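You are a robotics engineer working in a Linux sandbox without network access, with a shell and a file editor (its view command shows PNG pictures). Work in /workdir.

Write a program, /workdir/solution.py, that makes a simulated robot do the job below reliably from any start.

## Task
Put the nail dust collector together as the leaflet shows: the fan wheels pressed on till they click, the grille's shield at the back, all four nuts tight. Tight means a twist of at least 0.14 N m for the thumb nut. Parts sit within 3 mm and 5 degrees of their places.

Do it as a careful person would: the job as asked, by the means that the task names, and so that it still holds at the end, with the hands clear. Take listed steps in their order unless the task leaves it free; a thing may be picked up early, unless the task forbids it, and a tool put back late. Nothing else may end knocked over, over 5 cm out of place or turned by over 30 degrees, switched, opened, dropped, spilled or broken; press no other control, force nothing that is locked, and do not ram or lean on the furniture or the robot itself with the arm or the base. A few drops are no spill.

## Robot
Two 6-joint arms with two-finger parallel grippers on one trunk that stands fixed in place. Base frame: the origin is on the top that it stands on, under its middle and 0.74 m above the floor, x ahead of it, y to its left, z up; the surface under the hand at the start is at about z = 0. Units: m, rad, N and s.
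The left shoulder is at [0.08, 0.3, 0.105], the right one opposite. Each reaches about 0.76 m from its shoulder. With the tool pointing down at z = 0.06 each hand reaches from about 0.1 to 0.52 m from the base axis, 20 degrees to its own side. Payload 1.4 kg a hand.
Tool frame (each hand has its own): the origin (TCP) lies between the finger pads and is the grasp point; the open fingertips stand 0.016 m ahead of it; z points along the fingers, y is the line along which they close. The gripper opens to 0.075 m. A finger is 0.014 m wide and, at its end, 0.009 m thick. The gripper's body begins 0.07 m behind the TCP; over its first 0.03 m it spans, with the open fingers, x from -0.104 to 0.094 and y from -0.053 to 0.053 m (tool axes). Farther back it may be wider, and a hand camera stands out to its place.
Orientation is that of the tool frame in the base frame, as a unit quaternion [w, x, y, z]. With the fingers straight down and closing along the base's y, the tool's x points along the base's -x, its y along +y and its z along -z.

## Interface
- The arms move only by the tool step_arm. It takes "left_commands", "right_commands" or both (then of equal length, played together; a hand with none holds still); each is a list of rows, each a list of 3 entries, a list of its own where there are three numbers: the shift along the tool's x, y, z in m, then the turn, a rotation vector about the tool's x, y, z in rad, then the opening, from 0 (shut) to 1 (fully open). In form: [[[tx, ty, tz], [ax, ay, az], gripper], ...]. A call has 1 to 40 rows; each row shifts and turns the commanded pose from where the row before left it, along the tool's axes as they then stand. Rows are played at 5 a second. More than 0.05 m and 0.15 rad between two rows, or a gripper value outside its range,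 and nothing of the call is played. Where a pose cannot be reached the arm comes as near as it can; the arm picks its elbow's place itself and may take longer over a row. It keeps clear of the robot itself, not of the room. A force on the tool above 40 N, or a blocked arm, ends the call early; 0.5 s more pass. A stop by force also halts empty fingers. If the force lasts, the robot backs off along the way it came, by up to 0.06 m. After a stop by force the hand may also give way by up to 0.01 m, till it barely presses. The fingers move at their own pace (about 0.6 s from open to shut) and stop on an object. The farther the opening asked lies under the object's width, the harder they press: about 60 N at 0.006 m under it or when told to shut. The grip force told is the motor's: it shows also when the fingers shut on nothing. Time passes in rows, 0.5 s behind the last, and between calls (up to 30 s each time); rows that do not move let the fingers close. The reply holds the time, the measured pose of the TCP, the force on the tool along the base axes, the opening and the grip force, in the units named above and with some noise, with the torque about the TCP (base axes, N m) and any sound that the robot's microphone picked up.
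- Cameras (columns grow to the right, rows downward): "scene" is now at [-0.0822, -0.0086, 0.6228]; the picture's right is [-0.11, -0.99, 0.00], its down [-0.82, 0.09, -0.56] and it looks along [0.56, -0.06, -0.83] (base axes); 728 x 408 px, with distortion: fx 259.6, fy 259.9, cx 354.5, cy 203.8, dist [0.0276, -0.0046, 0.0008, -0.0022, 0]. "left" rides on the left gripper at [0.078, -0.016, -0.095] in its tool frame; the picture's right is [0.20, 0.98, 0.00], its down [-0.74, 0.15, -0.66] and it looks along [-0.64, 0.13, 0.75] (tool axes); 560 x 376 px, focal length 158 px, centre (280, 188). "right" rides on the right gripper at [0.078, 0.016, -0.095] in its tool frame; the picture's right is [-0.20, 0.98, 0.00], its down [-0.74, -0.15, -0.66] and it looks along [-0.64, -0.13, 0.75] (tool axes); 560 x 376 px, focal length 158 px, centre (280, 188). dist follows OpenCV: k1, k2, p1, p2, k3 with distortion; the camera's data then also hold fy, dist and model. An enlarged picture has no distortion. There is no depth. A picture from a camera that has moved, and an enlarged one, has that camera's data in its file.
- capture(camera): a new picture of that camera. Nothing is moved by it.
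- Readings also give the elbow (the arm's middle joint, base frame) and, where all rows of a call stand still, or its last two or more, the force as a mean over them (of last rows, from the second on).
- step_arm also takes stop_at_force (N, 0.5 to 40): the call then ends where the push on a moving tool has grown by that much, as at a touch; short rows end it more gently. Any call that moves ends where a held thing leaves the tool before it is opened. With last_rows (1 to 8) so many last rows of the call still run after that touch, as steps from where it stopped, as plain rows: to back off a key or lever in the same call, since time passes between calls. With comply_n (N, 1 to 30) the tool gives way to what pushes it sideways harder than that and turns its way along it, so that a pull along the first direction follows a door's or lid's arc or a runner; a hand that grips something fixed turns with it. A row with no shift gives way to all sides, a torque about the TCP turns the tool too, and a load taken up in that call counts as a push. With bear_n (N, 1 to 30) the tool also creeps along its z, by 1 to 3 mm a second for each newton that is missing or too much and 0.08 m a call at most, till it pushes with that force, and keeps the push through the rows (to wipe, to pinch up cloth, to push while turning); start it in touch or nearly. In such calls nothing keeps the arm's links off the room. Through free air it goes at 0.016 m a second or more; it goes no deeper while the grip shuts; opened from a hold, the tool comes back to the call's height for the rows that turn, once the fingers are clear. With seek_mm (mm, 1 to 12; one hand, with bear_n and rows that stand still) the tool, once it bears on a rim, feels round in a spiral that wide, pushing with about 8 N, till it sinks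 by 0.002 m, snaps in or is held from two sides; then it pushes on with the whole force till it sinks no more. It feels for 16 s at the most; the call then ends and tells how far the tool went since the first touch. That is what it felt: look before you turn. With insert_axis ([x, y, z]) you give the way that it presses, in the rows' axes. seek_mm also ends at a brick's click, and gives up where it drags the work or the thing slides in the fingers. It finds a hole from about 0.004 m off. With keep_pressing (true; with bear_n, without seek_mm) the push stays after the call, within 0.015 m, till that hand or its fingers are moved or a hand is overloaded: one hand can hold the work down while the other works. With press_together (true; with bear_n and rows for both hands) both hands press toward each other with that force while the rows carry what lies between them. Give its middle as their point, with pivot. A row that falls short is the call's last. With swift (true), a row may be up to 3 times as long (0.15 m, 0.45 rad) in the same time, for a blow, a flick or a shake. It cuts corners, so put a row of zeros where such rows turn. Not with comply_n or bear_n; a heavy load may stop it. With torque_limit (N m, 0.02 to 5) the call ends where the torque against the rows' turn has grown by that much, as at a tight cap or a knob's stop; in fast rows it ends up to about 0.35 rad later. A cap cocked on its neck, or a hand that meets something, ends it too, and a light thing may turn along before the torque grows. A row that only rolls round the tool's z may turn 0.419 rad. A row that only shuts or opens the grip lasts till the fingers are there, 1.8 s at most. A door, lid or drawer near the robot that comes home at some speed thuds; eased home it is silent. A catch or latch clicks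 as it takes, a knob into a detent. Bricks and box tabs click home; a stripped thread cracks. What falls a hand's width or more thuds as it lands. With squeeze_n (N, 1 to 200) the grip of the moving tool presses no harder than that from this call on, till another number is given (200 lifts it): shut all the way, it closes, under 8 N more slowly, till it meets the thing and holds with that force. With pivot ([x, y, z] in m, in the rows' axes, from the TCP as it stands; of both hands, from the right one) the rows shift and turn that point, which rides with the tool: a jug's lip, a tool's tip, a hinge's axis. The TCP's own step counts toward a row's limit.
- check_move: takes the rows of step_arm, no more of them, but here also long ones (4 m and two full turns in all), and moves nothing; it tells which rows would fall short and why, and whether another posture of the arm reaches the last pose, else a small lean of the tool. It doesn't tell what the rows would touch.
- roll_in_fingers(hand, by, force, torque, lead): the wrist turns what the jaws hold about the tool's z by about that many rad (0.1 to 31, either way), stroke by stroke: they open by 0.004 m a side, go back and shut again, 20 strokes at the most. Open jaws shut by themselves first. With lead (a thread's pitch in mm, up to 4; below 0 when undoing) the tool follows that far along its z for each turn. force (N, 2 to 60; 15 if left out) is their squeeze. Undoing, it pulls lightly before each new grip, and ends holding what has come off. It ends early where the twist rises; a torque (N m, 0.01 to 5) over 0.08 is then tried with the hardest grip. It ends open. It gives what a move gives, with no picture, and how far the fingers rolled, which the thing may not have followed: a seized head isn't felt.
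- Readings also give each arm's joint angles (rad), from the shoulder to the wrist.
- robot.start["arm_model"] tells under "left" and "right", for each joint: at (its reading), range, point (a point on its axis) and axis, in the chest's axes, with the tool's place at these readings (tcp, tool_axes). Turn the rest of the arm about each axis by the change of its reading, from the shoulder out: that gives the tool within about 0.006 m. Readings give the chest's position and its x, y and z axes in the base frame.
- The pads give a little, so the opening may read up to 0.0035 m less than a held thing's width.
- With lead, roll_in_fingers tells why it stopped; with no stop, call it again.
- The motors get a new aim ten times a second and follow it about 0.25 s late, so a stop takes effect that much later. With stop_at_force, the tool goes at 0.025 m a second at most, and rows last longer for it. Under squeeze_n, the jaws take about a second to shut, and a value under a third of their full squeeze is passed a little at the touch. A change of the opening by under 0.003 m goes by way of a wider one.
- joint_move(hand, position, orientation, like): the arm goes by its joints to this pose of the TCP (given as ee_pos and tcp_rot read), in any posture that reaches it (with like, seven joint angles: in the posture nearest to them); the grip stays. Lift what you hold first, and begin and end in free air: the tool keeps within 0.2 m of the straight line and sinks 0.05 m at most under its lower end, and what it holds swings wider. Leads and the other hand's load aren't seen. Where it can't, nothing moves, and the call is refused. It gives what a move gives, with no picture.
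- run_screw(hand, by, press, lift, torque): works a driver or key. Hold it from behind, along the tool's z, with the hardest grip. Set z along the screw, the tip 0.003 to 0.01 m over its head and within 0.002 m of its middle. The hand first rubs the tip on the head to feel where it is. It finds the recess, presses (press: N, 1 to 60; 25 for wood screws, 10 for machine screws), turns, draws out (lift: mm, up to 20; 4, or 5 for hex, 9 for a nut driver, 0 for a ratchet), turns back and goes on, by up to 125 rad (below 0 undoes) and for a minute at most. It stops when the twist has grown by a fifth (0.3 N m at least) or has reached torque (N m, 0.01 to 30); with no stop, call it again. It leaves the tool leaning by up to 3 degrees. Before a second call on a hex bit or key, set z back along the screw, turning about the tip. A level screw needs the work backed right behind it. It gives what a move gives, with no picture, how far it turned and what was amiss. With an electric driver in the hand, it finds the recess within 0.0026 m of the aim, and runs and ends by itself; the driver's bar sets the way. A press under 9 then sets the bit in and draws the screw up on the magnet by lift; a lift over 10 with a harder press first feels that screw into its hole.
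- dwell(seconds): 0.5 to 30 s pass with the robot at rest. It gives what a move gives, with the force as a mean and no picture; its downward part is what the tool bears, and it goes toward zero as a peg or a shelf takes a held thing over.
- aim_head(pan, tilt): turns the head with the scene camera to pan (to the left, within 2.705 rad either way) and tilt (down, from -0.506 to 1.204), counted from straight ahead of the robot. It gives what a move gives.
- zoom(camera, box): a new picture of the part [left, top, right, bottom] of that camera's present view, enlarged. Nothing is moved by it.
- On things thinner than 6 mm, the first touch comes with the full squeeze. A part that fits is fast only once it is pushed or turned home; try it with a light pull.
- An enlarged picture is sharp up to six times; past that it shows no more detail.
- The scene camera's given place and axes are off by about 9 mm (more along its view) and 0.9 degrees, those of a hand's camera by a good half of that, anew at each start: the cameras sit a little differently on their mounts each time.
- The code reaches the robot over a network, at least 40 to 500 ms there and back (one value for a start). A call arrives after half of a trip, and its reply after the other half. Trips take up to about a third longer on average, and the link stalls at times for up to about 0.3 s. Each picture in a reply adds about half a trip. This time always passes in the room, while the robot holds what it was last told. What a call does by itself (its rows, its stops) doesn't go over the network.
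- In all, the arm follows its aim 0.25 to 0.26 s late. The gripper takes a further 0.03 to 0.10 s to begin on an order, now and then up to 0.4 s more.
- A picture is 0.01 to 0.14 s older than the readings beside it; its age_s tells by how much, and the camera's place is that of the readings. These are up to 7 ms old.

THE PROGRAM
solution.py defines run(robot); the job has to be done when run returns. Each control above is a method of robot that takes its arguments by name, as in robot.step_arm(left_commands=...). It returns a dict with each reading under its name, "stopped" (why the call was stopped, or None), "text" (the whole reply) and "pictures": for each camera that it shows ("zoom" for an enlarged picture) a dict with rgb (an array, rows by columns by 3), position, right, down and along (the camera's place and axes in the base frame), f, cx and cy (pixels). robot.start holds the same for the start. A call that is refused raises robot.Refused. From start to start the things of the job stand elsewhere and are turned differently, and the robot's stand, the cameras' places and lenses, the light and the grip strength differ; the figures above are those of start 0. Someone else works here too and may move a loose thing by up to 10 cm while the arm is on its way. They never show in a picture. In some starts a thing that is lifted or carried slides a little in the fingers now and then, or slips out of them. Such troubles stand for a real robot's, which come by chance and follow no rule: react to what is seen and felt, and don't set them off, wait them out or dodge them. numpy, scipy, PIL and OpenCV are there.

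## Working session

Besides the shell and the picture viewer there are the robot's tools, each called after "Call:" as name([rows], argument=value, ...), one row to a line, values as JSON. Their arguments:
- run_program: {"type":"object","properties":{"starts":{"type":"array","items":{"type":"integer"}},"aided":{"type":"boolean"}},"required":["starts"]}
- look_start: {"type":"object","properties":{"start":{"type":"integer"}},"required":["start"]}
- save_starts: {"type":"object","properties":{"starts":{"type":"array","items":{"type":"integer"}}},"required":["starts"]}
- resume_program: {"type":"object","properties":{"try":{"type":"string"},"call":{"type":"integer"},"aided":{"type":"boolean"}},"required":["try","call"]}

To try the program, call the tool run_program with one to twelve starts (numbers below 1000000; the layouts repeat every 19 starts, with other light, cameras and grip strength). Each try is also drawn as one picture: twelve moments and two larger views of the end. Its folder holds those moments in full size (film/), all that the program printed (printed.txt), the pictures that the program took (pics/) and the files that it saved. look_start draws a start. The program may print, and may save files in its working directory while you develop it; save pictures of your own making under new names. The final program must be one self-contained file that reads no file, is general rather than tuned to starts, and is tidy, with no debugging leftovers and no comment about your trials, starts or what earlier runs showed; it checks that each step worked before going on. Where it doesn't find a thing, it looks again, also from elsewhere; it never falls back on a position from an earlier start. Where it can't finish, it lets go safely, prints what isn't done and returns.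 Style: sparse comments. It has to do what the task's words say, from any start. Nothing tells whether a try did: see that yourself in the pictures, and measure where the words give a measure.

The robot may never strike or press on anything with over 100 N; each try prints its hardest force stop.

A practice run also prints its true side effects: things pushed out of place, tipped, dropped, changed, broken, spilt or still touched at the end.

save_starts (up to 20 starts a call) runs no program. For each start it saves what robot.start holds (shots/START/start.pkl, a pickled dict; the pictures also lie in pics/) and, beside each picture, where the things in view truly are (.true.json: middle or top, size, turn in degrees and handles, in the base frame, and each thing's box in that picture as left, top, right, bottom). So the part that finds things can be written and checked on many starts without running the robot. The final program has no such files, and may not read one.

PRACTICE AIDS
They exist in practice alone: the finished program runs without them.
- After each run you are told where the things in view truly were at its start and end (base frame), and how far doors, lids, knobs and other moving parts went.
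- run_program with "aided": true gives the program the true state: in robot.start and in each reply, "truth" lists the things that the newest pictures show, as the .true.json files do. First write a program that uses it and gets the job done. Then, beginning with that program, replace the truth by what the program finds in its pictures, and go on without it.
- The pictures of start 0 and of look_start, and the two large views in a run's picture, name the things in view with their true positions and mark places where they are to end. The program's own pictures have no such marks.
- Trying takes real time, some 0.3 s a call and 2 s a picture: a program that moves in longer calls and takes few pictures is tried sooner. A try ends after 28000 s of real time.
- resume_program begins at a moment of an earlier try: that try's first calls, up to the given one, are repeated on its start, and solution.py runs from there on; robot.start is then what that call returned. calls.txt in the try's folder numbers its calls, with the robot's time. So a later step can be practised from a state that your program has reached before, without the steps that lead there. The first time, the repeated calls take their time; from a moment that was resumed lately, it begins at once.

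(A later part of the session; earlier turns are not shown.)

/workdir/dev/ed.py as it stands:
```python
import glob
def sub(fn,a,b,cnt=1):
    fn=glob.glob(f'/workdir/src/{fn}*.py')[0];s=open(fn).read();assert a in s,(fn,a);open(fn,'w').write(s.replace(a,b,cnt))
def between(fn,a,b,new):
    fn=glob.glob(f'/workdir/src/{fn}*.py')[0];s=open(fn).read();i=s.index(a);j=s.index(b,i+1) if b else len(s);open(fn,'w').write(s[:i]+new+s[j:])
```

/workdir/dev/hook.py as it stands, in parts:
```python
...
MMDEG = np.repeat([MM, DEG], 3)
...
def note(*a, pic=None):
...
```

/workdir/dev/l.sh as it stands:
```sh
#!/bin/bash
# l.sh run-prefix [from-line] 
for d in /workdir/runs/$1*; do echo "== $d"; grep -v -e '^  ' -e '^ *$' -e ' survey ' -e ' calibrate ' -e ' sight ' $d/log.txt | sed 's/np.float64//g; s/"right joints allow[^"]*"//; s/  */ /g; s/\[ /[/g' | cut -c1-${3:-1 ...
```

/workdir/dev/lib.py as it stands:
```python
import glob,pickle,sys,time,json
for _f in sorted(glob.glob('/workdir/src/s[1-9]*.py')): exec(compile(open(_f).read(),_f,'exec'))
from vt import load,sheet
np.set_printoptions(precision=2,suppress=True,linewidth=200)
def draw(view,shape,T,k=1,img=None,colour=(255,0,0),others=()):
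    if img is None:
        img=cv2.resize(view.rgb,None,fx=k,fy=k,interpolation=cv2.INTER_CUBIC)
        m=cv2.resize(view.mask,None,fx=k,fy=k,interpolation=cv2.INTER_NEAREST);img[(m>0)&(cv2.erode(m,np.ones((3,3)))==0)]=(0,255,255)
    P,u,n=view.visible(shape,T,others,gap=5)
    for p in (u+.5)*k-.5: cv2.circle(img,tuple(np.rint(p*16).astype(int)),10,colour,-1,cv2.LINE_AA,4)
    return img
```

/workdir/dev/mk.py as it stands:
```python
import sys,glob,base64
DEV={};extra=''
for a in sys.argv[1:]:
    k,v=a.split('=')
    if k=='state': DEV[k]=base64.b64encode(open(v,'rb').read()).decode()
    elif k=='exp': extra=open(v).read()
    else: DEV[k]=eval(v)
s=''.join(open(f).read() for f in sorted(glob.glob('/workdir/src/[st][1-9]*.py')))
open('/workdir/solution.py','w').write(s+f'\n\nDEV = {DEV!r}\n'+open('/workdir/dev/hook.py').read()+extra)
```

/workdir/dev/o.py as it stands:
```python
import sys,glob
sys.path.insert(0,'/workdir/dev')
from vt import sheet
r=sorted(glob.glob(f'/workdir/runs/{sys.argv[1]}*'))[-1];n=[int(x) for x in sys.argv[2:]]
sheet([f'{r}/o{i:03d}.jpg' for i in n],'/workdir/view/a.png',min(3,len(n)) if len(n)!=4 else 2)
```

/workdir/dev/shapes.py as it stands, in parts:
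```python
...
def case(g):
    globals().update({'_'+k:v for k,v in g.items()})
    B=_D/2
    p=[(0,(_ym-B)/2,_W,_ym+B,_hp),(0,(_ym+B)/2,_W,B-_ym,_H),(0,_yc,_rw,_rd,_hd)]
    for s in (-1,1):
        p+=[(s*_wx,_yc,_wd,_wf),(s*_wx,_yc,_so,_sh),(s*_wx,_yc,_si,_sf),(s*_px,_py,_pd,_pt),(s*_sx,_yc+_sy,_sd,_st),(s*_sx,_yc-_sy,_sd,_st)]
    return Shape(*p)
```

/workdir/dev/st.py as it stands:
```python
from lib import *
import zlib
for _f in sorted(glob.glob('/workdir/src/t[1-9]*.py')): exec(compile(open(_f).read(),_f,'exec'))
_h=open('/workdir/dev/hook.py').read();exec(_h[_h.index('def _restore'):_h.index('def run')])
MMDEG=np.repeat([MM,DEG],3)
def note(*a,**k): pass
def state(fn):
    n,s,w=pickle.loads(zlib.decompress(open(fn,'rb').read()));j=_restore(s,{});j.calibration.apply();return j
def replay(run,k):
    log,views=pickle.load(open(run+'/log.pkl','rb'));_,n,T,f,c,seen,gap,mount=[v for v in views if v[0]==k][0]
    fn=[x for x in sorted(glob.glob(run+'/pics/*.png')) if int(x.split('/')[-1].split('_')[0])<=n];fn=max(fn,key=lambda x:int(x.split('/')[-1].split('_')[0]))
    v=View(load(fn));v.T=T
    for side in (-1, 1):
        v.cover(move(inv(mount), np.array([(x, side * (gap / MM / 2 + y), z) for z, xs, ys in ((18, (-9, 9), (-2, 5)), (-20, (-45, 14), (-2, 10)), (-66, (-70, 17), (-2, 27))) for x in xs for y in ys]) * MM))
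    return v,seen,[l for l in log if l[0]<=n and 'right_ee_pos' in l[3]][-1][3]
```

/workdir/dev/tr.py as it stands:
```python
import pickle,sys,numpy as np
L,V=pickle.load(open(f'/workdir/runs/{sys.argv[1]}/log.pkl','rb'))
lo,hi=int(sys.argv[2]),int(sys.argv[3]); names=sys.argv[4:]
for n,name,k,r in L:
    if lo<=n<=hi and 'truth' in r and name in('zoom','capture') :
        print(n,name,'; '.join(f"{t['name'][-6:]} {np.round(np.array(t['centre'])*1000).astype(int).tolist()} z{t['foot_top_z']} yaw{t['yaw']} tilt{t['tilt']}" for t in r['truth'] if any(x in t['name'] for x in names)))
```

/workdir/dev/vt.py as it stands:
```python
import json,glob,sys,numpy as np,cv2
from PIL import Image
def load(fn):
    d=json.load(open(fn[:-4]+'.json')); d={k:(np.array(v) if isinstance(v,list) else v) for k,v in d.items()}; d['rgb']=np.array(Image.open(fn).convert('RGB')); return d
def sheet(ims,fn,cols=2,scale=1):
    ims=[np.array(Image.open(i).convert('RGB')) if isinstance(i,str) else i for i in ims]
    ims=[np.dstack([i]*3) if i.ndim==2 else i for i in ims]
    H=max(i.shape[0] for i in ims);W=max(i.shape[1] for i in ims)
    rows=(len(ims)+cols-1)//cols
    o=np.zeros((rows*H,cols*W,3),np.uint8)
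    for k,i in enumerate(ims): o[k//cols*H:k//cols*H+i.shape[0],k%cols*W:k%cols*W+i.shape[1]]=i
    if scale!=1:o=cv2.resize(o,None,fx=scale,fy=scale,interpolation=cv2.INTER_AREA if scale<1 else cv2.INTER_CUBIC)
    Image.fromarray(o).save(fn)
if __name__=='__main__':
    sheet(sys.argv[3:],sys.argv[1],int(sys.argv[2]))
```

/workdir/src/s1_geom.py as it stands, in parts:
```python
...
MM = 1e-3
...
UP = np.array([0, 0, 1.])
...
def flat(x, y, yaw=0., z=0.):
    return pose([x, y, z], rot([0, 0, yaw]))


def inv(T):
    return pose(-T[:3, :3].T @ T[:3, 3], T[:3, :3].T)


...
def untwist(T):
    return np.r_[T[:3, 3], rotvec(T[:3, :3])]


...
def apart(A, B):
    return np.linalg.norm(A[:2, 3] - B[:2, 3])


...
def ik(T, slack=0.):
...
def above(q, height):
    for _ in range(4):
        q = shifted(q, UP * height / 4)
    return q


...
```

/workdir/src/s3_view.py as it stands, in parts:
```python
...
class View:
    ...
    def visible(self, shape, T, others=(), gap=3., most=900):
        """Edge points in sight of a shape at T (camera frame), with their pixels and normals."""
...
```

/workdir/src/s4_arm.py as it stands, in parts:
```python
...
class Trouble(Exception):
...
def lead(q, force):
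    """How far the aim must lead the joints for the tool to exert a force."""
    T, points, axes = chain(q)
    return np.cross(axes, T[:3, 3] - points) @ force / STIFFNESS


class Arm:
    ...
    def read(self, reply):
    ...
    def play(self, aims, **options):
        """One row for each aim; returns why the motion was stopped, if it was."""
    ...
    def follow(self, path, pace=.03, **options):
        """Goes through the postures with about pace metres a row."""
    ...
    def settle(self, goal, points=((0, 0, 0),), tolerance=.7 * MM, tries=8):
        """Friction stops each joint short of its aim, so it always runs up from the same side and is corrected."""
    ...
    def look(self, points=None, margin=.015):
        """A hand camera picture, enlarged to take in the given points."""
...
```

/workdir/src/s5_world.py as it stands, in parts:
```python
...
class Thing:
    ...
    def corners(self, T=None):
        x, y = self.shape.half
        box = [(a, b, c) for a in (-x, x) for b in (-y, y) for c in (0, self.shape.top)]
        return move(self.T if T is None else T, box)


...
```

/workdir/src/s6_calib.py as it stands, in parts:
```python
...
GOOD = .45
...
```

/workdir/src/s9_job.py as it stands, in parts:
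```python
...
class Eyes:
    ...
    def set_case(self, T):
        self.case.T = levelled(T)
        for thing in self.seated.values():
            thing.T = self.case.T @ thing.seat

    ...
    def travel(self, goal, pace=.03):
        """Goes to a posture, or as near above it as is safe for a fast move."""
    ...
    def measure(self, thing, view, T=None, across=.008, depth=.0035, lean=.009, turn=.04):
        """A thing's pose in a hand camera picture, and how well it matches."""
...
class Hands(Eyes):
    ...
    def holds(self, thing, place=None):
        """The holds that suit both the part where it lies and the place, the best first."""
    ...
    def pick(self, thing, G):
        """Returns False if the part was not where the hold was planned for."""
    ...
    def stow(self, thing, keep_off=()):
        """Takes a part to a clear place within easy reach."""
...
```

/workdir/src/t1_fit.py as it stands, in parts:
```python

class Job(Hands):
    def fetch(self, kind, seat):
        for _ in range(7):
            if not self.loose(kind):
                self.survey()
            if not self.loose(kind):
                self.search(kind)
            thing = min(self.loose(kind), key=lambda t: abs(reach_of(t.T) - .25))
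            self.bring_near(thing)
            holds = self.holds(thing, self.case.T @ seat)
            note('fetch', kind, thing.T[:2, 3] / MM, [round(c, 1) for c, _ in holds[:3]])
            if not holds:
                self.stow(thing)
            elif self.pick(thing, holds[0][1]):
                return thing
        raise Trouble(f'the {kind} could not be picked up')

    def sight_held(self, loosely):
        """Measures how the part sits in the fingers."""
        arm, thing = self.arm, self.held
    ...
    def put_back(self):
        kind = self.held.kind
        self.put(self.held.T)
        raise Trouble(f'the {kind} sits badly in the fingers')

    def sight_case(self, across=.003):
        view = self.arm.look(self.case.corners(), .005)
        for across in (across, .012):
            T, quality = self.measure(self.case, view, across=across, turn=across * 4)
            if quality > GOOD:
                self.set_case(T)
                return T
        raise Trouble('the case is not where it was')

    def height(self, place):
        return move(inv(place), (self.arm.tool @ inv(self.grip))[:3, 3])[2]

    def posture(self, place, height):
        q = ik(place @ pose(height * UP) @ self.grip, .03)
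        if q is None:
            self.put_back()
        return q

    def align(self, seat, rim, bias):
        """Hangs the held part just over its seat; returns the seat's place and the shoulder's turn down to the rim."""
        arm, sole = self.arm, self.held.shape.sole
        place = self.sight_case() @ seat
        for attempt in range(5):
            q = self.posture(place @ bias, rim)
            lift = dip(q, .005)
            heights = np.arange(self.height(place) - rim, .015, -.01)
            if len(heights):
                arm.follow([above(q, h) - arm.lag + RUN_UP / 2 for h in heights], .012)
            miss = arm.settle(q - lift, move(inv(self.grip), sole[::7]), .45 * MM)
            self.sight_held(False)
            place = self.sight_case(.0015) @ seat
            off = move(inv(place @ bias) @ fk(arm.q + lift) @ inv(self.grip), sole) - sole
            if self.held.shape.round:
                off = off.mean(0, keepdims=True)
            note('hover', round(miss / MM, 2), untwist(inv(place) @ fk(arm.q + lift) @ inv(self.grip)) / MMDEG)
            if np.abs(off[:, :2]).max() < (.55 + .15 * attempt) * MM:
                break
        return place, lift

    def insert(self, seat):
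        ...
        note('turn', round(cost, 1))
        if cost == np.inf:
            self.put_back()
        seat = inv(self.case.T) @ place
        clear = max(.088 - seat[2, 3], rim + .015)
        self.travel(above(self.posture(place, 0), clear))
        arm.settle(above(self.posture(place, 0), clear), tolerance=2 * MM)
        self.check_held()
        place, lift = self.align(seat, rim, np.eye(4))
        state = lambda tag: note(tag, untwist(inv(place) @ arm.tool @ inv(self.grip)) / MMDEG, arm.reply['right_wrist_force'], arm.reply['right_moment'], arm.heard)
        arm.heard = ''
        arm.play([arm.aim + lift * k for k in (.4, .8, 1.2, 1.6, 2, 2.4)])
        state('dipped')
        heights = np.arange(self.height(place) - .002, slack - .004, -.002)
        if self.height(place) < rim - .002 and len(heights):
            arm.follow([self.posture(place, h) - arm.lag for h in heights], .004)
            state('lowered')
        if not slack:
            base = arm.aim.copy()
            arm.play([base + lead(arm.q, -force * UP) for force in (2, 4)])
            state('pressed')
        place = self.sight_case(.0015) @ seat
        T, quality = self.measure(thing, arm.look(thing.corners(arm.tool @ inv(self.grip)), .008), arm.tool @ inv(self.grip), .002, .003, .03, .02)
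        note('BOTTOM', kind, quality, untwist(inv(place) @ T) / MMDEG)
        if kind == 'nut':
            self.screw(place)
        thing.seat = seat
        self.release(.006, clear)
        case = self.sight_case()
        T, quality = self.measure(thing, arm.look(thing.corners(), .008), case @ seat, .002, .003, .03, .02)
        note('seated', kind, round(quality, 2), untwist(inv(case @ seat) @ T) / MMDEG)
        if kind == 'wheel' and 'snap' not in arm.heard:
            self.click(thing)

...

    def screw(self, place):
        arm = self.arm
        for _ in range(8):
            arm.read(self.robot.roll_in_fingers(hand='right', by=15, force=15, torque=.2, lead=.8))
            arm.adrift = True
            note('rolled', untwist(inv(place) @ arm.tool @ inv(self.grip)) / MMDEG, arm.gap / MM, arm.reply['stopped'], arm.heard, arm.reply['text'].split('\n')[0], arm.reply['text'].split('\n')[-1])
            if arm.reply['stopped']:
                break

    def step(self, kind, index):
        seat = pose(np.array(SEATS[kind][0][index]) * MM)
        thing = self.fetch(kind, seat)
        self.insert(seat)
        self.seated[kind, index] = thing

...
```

View /workdir/view/a.png

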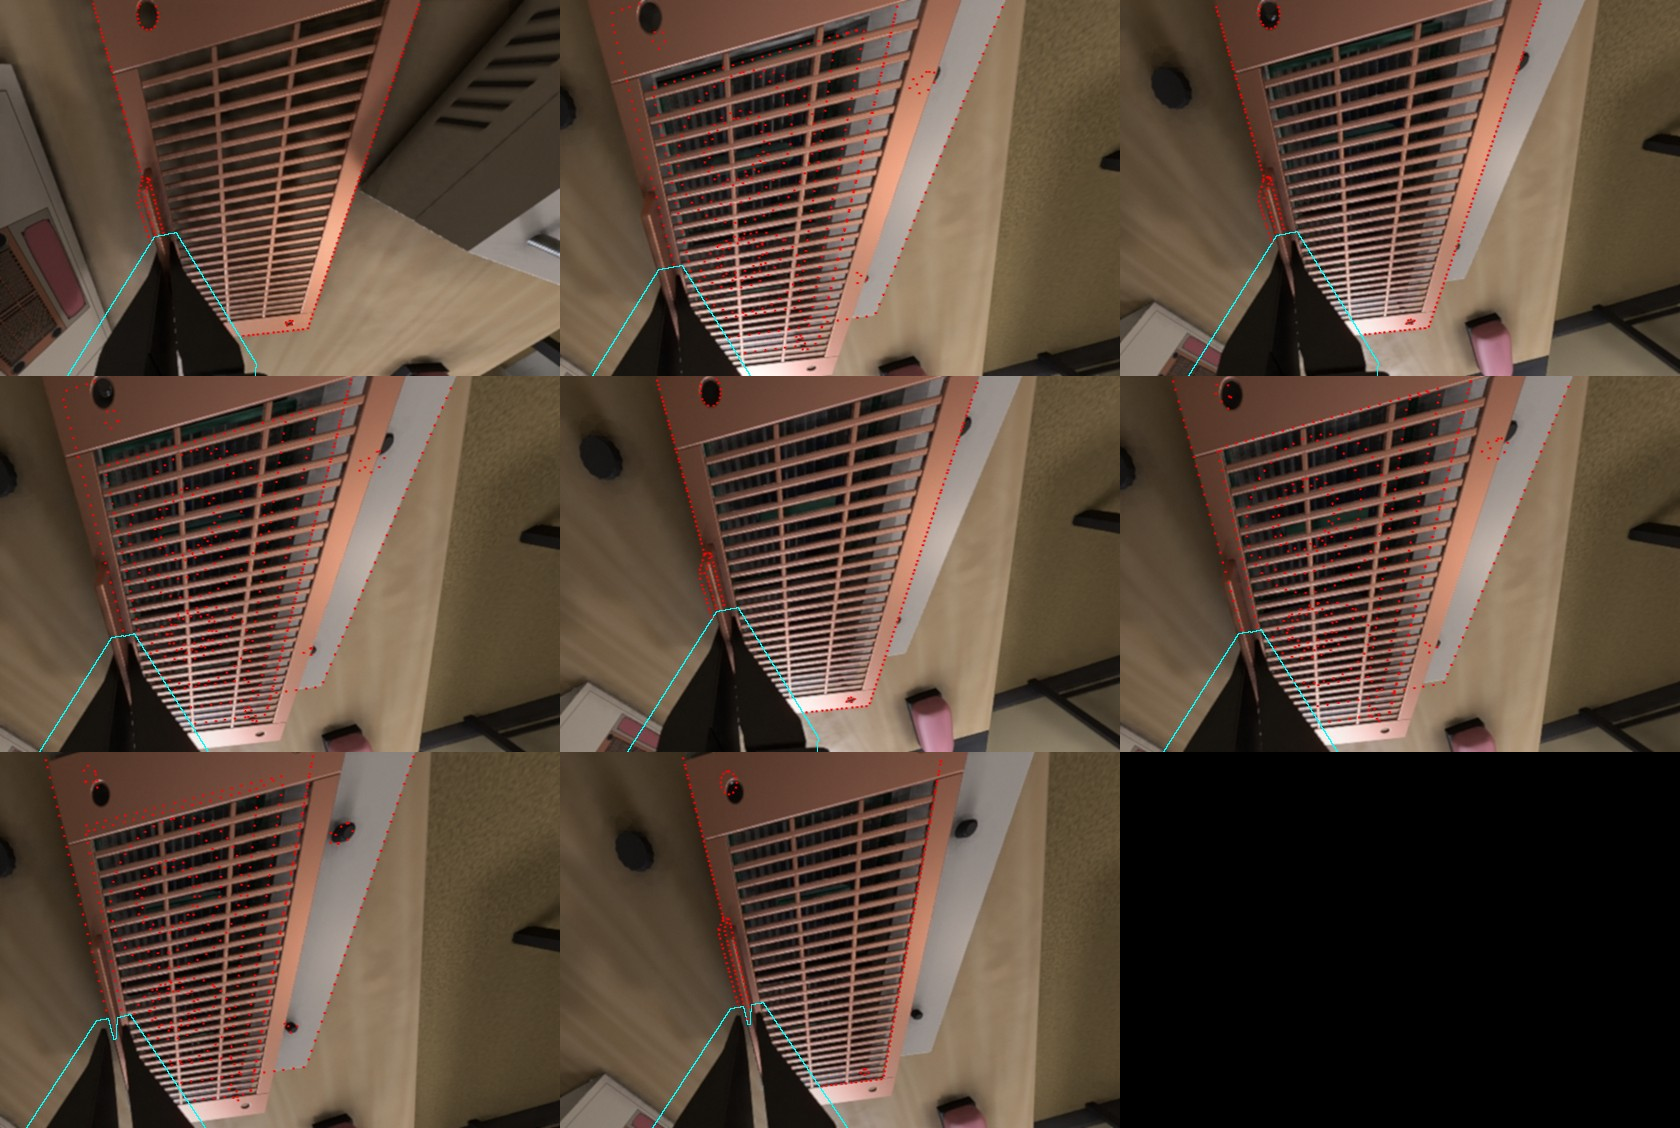

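```bash
cd /workdir; cat > /tmp/p.py <<'E'
import sys; sys.path.insert(0,'/workdir/dev')
from ed import *
sub('t1',"""            if not holds:
                self.stow(thing)
            elif self.pick(thing, holds[0][1]):
                return thing
""","""            if not holds:
                self.stow(thing)
                continue
            if kind == 'grille':
                self.preview(seat @ holds[0][1])
            if self.pick(thing, holds[0][1]):
                return thing
""")
between('t1',"    def sight_case(","    def height(",'''    def sight_case(self, across=.003):
        view = self.arm.look(self.case.corners(), .005)
        for across in (across, .012):
            T, quality = self.measure(self.case, view, across=across, turn=across * 4)
            if self.held is not None and self.held.kind == 'grille':
                if quality > GOOD and apart(T, self.seen) < .009:
                    return self.seen
            elif quality > GOOD:
                self.set_case(T)
                return T
        raise Trouble('the case is not where it was')

    def preview(self, tool):
        """The grille will hide the case, so the empty hand measures it from the same posture beforehand."""
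        q = above(ik(self.case.T @ tool), .02)
        self.travel(q)
        self.arm.settle(q, tolerance=2 * MM)
        self.sight_case()
        self.seen = self.sight_case(.0015)

''')
between('t1',"        place, lift = self.align(seat, rim, np.eye(4))","        place = self.sight_case(.0015) @ seat\n        T, quality","""        state = lambda tag: note(tag, untwist(inv(place) @ arm.tool @ inv(self.grip)) / MMDEG, arm.reply['right_wrist_force'], arm.reply['right_moment'], arm.heard)
        arm.heard = ''
        for x, y in TRIALS:
            place, lift = self.align(seat, rim, flat(x * MM, y * MM))
            hover = arm.aim
            arm.play([hover + lift * k for k in (.4, .8, 1.2, 1.6, 2, 2.4)])
            state('dipped')
            if self.height(place) < rim - .0025 or kind == 'nut':
                break
            arm.play([hover + lift, hover, hover - lift])
        else:
            self.put_back()
        heights = np.arange(self.height(place) - .002, slack - .004, -.002)
        if kind != 'nut' and len(heights):
            arm.follow([self.posture(place, h) - arm.lag for h in heights], .004)
            state('lowered')
        if not slack:
            base = arm.aim.copy()
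            arm.play([base + lead(arm.q, -force * UP) for force in (2, 4)])
            state('pressed')
""")
sub('t1',"class Job(Hands):","TRIALS = [(0, 0), (0, 0), (1.5, 0), (0, 1.5), (-1.5, 0), (0, -1.5), (2, 2), (-2, -2), (2, -2), (-2, 2)]\n\n\nclass Job(Hands):")
between('t1',"    def screw(self","    def step(",'''    def screw(self, place):
        arm = self.arm
        for _ in range(8):
            arm.read(self.robot.roll_in_fingers(hand='right', by=6, force=15, torque=.2, lead=.8))
            arm.adrift = True
            note('rolled', untwist(inv(place) @ arm.tool @ inv(self.grip)) / MMDEG, arm.gap / MM, arm.reply['right_wrist_force'], arm.reply['stopped'], [l for l in arm.reply['text'].split('\\n') if not l.startswith(('left', 'right', 'chest', 'head ', 'clock'))])
            self.measure(self.held, arm.look(self.held.corners(place), .015), arm.tool @ inv(self.grip), .002, .003, .03, .02)
            if arm.reply['stopped']:
                break
        arm.aim = arm.reading.copy()

''')
E
python3 /tmp/p.py; python3 dev/mk.py until=9 state=runs/025_start2/state446.z
```

```text
(no output)
```

Call:
resume_program(try="025_start2", call=446, aided=true)

```text
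start 2: the program ran to its end; ended at 859 s after 79 calls; force stops 0; side effects: none; picture: runs/026_start2/film.png
truly, at the start (base frame, m): dust collector case middle [0.486, -0.269, 0.041], turned 143.0 degrees; fan motor middle [0.291, 0.009, 0.014], turned -33.0 degrees; pleated filter middle [0.548, -0.476, 0.011], turned 134.0 degrees; fan motor middle [0.264, -0.107, 0.014], turned -133.0 degrees; pleated filter middle [0.657, -0.524, 0.011], turned 145.0 degrees; fan guard middle [0.486, -0.584, 0.011], turned -54.0 degrees; top grille middle [0.317, -0.406, 0.014], turned 141.0 degrees; wrist rest middle [0.713, -0.428, 0.018], turned 135.0 degrees; fan wheel middle [0.19, -0.23, 0.008], turned -34.0 degrees; fan wheel middle [0.063, -0.103, 0.008], turned -21.0 degrees; thumb nut middle [0.348, -0.121, 0.008], turned -135.0 degrees; thumb nut middle [0.403, -0.017, 0.008], turned 113.0 degrees; thumb nut middle [0.231, -0.154, 0.008], turned -58.0 degrees; thumb nut middle [0.171, -0.094, 0.008], turned 83.0 degrees; bamboo tray middle [0.288, 0.391, 0.015], turned 45.0 degrees; dust collector leaflet middle [0.242, -0.609, 0.133], turned 132.0 degrees
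truly, at the end (base frame, m): dust collector case middle [0.392, -0.183, 0.041], turned 111.0 degrees; pleated filter middle [0.348, -0.153, 0.056], turned -69.0 degrees; top grille middle [0.364, -0.184, 0.095], turned 111.0 degrees; wrist rest middle [0.713, -0.428, 0.018], turned 135.0 degrees; thumb nut middle [0.199, 0.045, 0.008], turned -89.0 degrees; thumb nut middle [0.403, -0.017, 0.008], turned 113.0 degrees; thumb nut middle [0.231, -0.154, 0.008], turned -58.0 degrees; thumb nut middle [0.171, -0.092, 0.008], turned 87.0 degrees; bamboo tray middle [0.288, 0.391, 0.015], turned 45.0 degrees
rt
    self.sight_held(True)
    ~~~~~~~~~~~~~~~^^^^^^
  File "solution.py", line 1615, in sight_held
    self.put_back()
    ~~~~~~~~~~~~~^^
  File "solution.py", line 1620, in put_back
    raise Trouble(f'the {kind} sits badly in the fingers')
<run_path>.Trouble: the nut sits badly in the fingers
```

```bash
cd /workdir; dev/l.sh 026 100 420
```

```text
== /workdir/runs/026_start2
446 0s bring grille inf [((3.8), None)] [0. 0. -0.] 
449 736s measure grille 0.48 [13.4 -2.2 -6.7 -0.2 -4.9 1.7] #1
449 736s bring grille inf [((4.7), None)] [-0. 0. -0.] 
452 742s measure grille 0.62 [-15.6 1.2 -3.4 0.7 0.8 -2.1] #2
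452 742s bring grille inf [((0.2), None)] [0. 0. -0.] 
455 746s measure grille 0.62 [0.1 1.5 -0.6 -0.4 0.7 -0.2] #3
457 750s pressed [4.8 -1.8 -1.6] 
458 751s dragged [4.3 19.5 -0. ] [6.2 19.6 -0. ] 
461 754s measure grille 0.61 [-26. 4.8 -3.6 0.1 1. -0.4] #4
461 754s fetch grille [339.3 -408.6] [(0.2), (1.2), (1.2)] 
465 762s measure case 0.68 [-0.5 -1. -0.5 0.1 0.3 -0.2] #5
466 762s measure case 0.67 [0. 0. -0.5 0.1 0.3 0. ] #6
469 767s measure grille 0.6 [11.3 0.3 -4.9 1.2 -2.2 1.3] #7
469 767s fetch grille [330.6 -401.5] [(0.2), (1.2), (1.2)] 
473 775s measure case 0.65 [-0.1 -0.1 -0.7 0.1 0.1 0.2] #8
474 775s measure case 0.69 [-0. -0. -0.6 0.1 0.1 -0. ] #9
477 780s measure grille 0.61 [2.7 0.2 -3.8 0.8 -1.3 -0.5] #10
482 789s at grasp grille 0.6 [0.6 0.1 0.9 -0.2 -0.4 -0.3] [0.1 0. -0.8 0.2 0.4 0.2] 
483 790s grip 3.5 53.0 [0.6 0. 0.5 -0. -0.3 -0. ] 
485 791s held 1 0.67 [-0.4 2.1 -0.6 1.1 -1. 0.6] #11
485 791s turn 0.2 
490 801s measure case 0.63 [-3.8 -1.8 -1.9 0.2 -0.3 0.5] #12
496 811s held 0.4 0.61 [0. -0.2 0.5 -0.4 0. 0.1] #13
497 811s measure case 0.62 [-4.5 -3.3 -4.4 -1.1 -0.3 0.3] #14
497 811s hover 0.54 [-0. 0.3 14.2 0.4 -0.2 -0. ] 
498 815s dipped [1.4 -1. 11.5 0.7 -1. 0.1] [-4.6, -0.6, 1.1] [-0.05, -0.24, -0.05] 
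499 816s lowered [2.1 -4.1 11. -1. -0.9 0.3] [2.7, -0.1, 12.1] [-0.29, 0.13, 0.01] 
500 818s pressed [1.8 -3.7 10.5 -1.6 -0.8 0.3] [-2.4, -0.6, 12.1] [-0.19, 0.02, -0.09] 
501 818s measure case 0.64 [0.4 0.6 -2.5 0.4 0.3 -0.1] #15
502 818s measure grille 0.61 [-0.2 -0.4 0.9 1.3 -0.2 0.2] #16
502 818s BOTTOM grille 0.6086389755111017 [1.7 -4.1 11.4 -0.3 -1.1 0.5] 
506 822s measure case 0.52 [-2.9 -2.6 -4.1 -1.8 -0.5 0.5] #17
507 822s measure grille 0.72 [-2. -6.5 -7.3 -0.9 -0.2 -0.8] #18
507 822s seated grille 0.72 [-2. -6.5 -7.3 -0.9 -0.2 -0.8] 
507 822s CHECKPOINT 8 
507 822s fetch nut [172.5 -92.4] [(2.0), (2.0), (2.1)] 
510 834s measure nut 0.54 [1.7 -2.2 0.2 -0.7 -0.3 -0.5] #19
515 844s at grasp nut 1.2 [-0.5 1.9 1.7 -0.5 -0.1 -0.1] [-0.2 -0.3 0.3 -0.4 0.4 -0.1] 
516 845s grip 20.2 53.3 [-0.3 0. 3.2 -0. 0.2 -0. ] 
518 847s held 1 0.27 [4. 0.7 0.6 -0.4 2.3 -0.1] #20
518 847s held 5 0.38 [5.9 0.5 -8.9 -2.1 11.6 -2.8] #21
522 855s put [-0.6 0.6 -1.4 0.3 0. 0.4] 
525 859s Traceback (most recent call last):
<run_path>.Trouble: the nut sits badly in the fingers
525 859s real 158 cpu 28 
```

```bash
cd /workdir; python3 dev/o.py 026_start2 1 2 4 7 10 11 13 16 18;  python3 dev/tr.py 026_start2 446 520 grille case; cp view/a.png view/b.png; python3 dev/o.py 026_start2 19 20 21
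```

```text
449 zoom r case [392, -183, 41] z[0.0, 0.081] yaw111.0 tilt0; grille [317, -406, 14] z[0.0, 0.028] yaw141.0 tilt0
452 zoom r case [392, -183, 41] z[0.0, 0.081] yaw111.0 tilt0; grille [317, -406, 14] z[0.0, 0.028] yaw141.0 tilt0
455 zoom r case [392, -183, 41] z[0.0, 0.081] yaw111.0 tilt0; grille [317, -406, 14] z[0.0, 0.028] yaw141.0 tilt0
461 zoom r case [392, -183, 41] z[0.0, 0.081] yaw111.0 tilt0; grille [321, -394, 14] z[0.0, 0.028] yaw140.0 tilt0
465 zoom r case [392, -183, 41] z[0.0, 0.081] yaw111.0 tilt0; grille [321, -394, 14] z[0.0, 0.028] yaw140.0 tilt0
466 zoom r case [392, -183, 41] z[0.0, 0.081] yaw111.0 tilt0; grille [321, -394, 14] z[0.0, 0.028] yaw140.0 tilt0
469 zoom r case [392, -183, 41] z[0.0, 0.081] yaw111.0 tilt0; grille [321, -394, 14] z[0.0, 0.028] yaw140.0 tilt0
473 zoom r case [392, -183, 41] z[0.0, 0.081] yaw111.0 tilt0; grille [321, -394, 14] z[0.0, 0.028] yaw140.0 tilt0
474 zoom r case [392, -183, 41] z[0.0, 0.081] yaw111.0 tilt0; grille [321, -394, 14] z[0.0, 0.028] yaw140.0 tilt0
477 zoom r case [392, -183, 41] z[0.0, 0.081] yaw111.0 tilt0; grille [321, -394, 14] z[0.0, 0.028] yaw140.0 tilt0
485 zoom r case [392, -183, 41] z[0.0, 0.081] yaw111.0 tilt0; grille [317, -392, 33] z[0.015, 0.051] yaw141.0 tilt2
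490 zoom r case [392, -183, 41] z[0.0, 0.081] yaw111.0 tilt0; grille [362, -189, 111] z[0.094, 0.128] yaw110.0 tilt2
496 zoom r case [392, -183, 41] z[0.0, 0.081] yaw111.0 tilt0; grille [361, -187, 103] z[0.087, 0.119] yaw110.0 tilt1
497 zoom r case [392, -183, 41] z[0.0, 0.081] yaw111.0 tilt0; grille [361, -187, 103] z[0.087, 0.119] yaw110.0 tilt1
501 zoom r case [392, -183, 41] z[0.0, 0.081] yaw111.0 tilt0; grille [364, -185, 96] z[0.081, 0.111] yaw111.0 tilt1
502 zoom r case [392, -183, 41] z[0.0, 0.081] yaw111.0 tilt0; grille [364, -185, 96] z[0.081, 0.111] yaw111.0 tilt1
506 zoom r case [392, -183, 41] z[0.0, 0.081] yaw111.0 tilt0; grille [364, -184, 95] z[0.081, 0.109] yaw110.0 tilt0
507 zoom r case [392, -183, 41] z[0.0, 0.081] yaw111.0 tilt0; grille [364, -184, 95] z[0.081, 0.109] yaw110.0 tilt0
510 zoom r case [392, -183, 41] z[0.0, 0.081] yaw111.0 tilt0; grille [364, -184, 95] z[0.081, 0.109] yaw111.0 tilt0
518 zoom r case [392, -183, 41] z[0.0, 0.081] yaw111.0 tilt0; grille [364, -184, 95] z[0.081, 0.109] yaw111.0 tilt0
```

View /workdir/view/b.png

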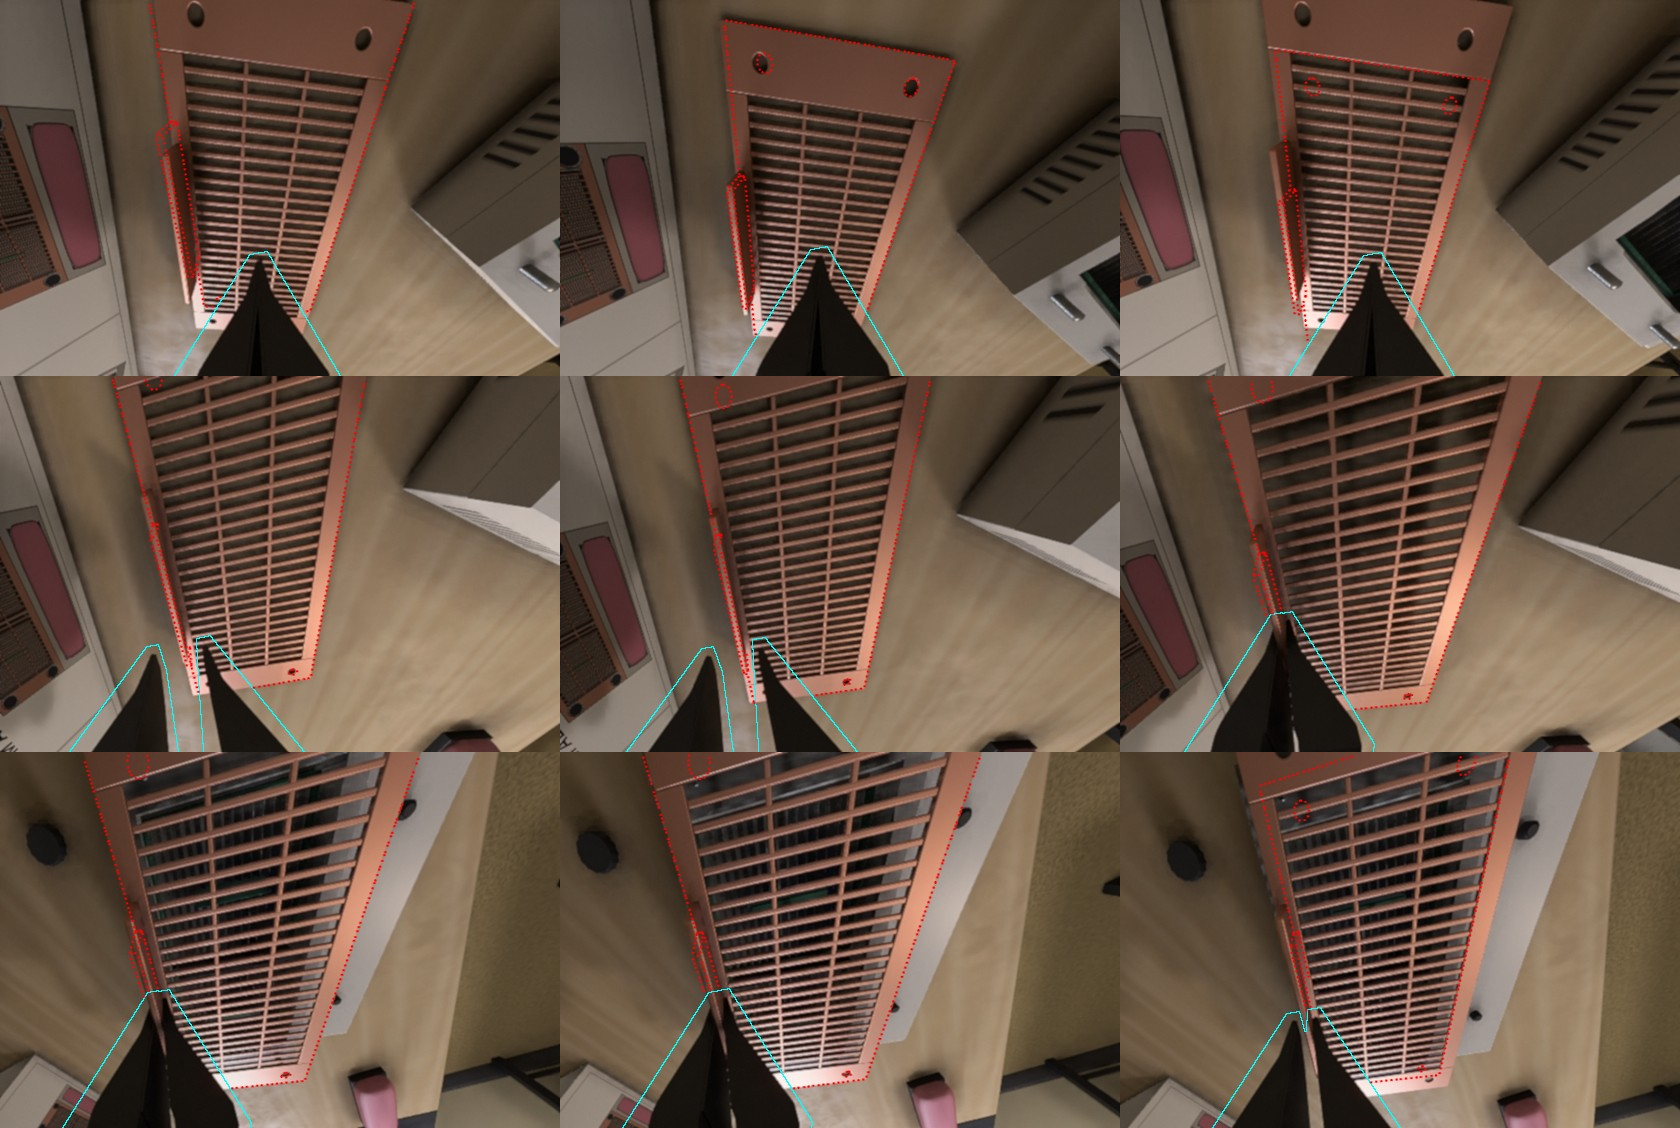

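View /workdir/view/a.png

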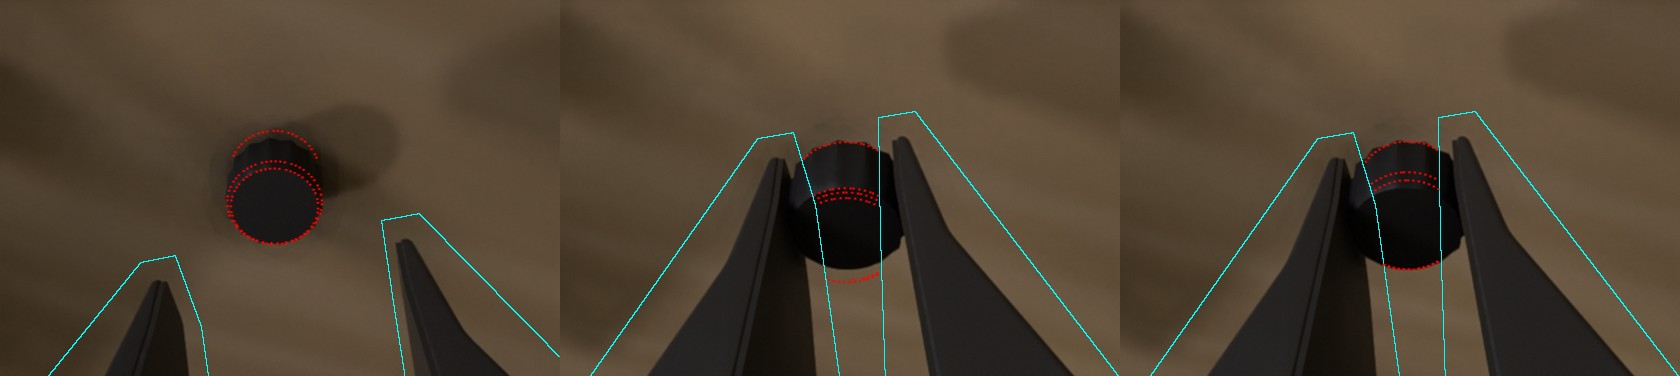

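```bash
cd /workdir; ls runs/026_start2/pics | tail -5; python3 - <<'E'
import cv2,numpy as np,glob
f=sorted(glob.glob('runs/026_start2/pics/*.png'))
ims=[]
for n in (510,518):
    fn=[x for x in f if x.split('/')[-1].startswith(str(n))][0]
    im=cv2.imread(fn).astype(float)
    c=im[100:290,185:375]
    c=np.clip((c/ np.percentile(c,99))**.55*255,0,255).astype(np.uint8)
    ims.append(cv2.resize(c,None,fx=3.5,fy=3.5,interpolation=cv2.INTER_CUBIC))
cv2.imwrite('view/a.png',np.hstack(ims))
E
```

```text
555_zoom.png
558_zoom.json
558_zoom.png
567_zoom.json
567_zoom.pngTraceback (most recent call last):
  File "<stdin>", line 5, in <module>
IndexError: list index out of range
```

View /workdir/view/a.png

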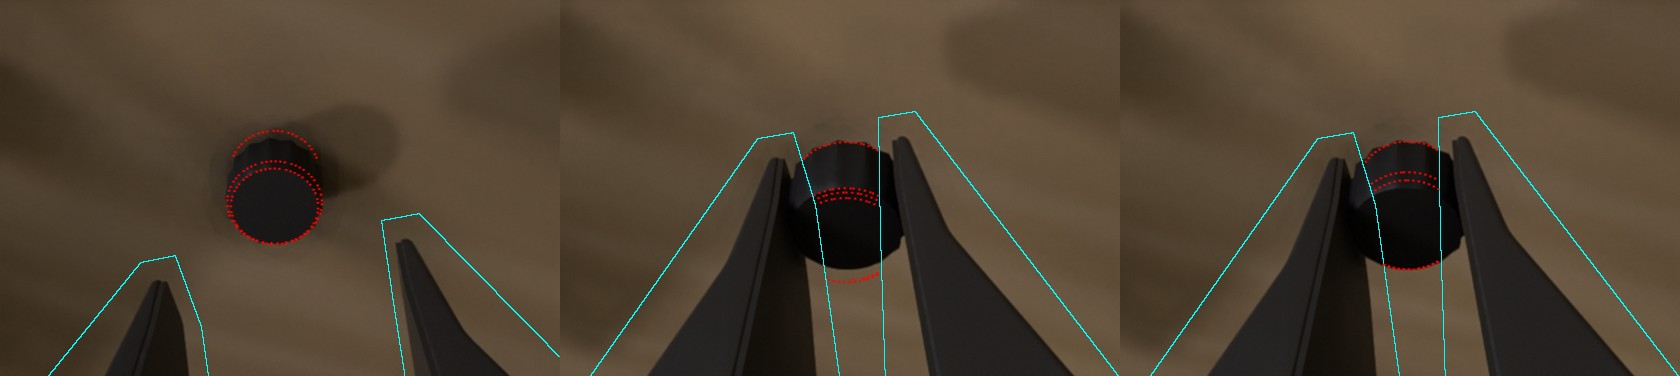

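```bash
cd /workdir; ls runs/026_start2/pics | grep png | wc -l; ls runs/026_start2/pics | grep png | head -3; python3 - <<'E'
import re
s=open('dev/st.py').read()
i=s.index("    fn=[x for x in sorted"); j=s.index("    v=View(load(fn))")
s=s[:i]+"""    calls=[l[0] for l in log if l[1] in('zoom','capture')];fns=sorted(glob.glob(run+'/pics/*.png'),key=lambda x:int(x.split('/')[-1].split('_')[0]))[-len(calls):]
    fn=fns[max(i for i,c in enumerate(calls) if c<=n)]
"""+s[j:]
s+='''
def truth(run,k,name):
    log,views=pickle.load(open(run+'/log.pkl','rb'));n=[v for v in views if v[0]==k][0][1]
    r=[l for l in log if l[0]<=n and l[1] in('zoom','capture')][-1][3]
    return [t for t in r['truth'] if t['name'].endswith(name)]
def overlay(v,shape,T,others=(),gamma=1):
    im=np.clip((v.rgb/np.percentile(v.rgb,99.5))**gamma*255,0,255).astype(np.uint8)
    if T is not None:
        for p in v.visible(shape,T,others,5)[1]: cv2.circle(im,tuple(np.rint(p*16).astype(int)),9,(255,0,0),-1,cv2.LINE_AA,4)
    return im
def sheet(ims,cols=3,fn='view/a.png'):
    ims=list(ims)+[0*ims[0]]*(-len(ims)%cols)
    cv2.imwrite('/workdir/'+fn,np.vstack([np.hstack(ims[i:i+cols]) for i in range(0,len(ims),cols)])[...,::-1])
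'''
open('dev/st.py','w').write(s)
E
cat > /tmp/a.py <<'E'
import sys; sys.path.insert(0,'/workdir/dev')
from st import *
ims=[]
for k in (19,20):
    v,seen,r=replay('runs/026_start2',k)
    print(v.f, seen[:3,3], inv(seen)[:3,3])
    ims.append(cv2.resize(overlay(v,None,None,gamma=.55)[100:290,185:375],None,fx=3.5,fy=3.5,interpolation=cv2.INTER_CUBIC))
sheet(ims,2)
E
python3 /tmp/a.py
```

```text
21
492_zoom.png
495_zoom.png
498_zoom.png
712.5 [-0.   -0.04  0.17] [-0.04 -0.08  0.16]
713.1 [-0.   -0.    0.14] [-0.04 -0.07  0.11]
```

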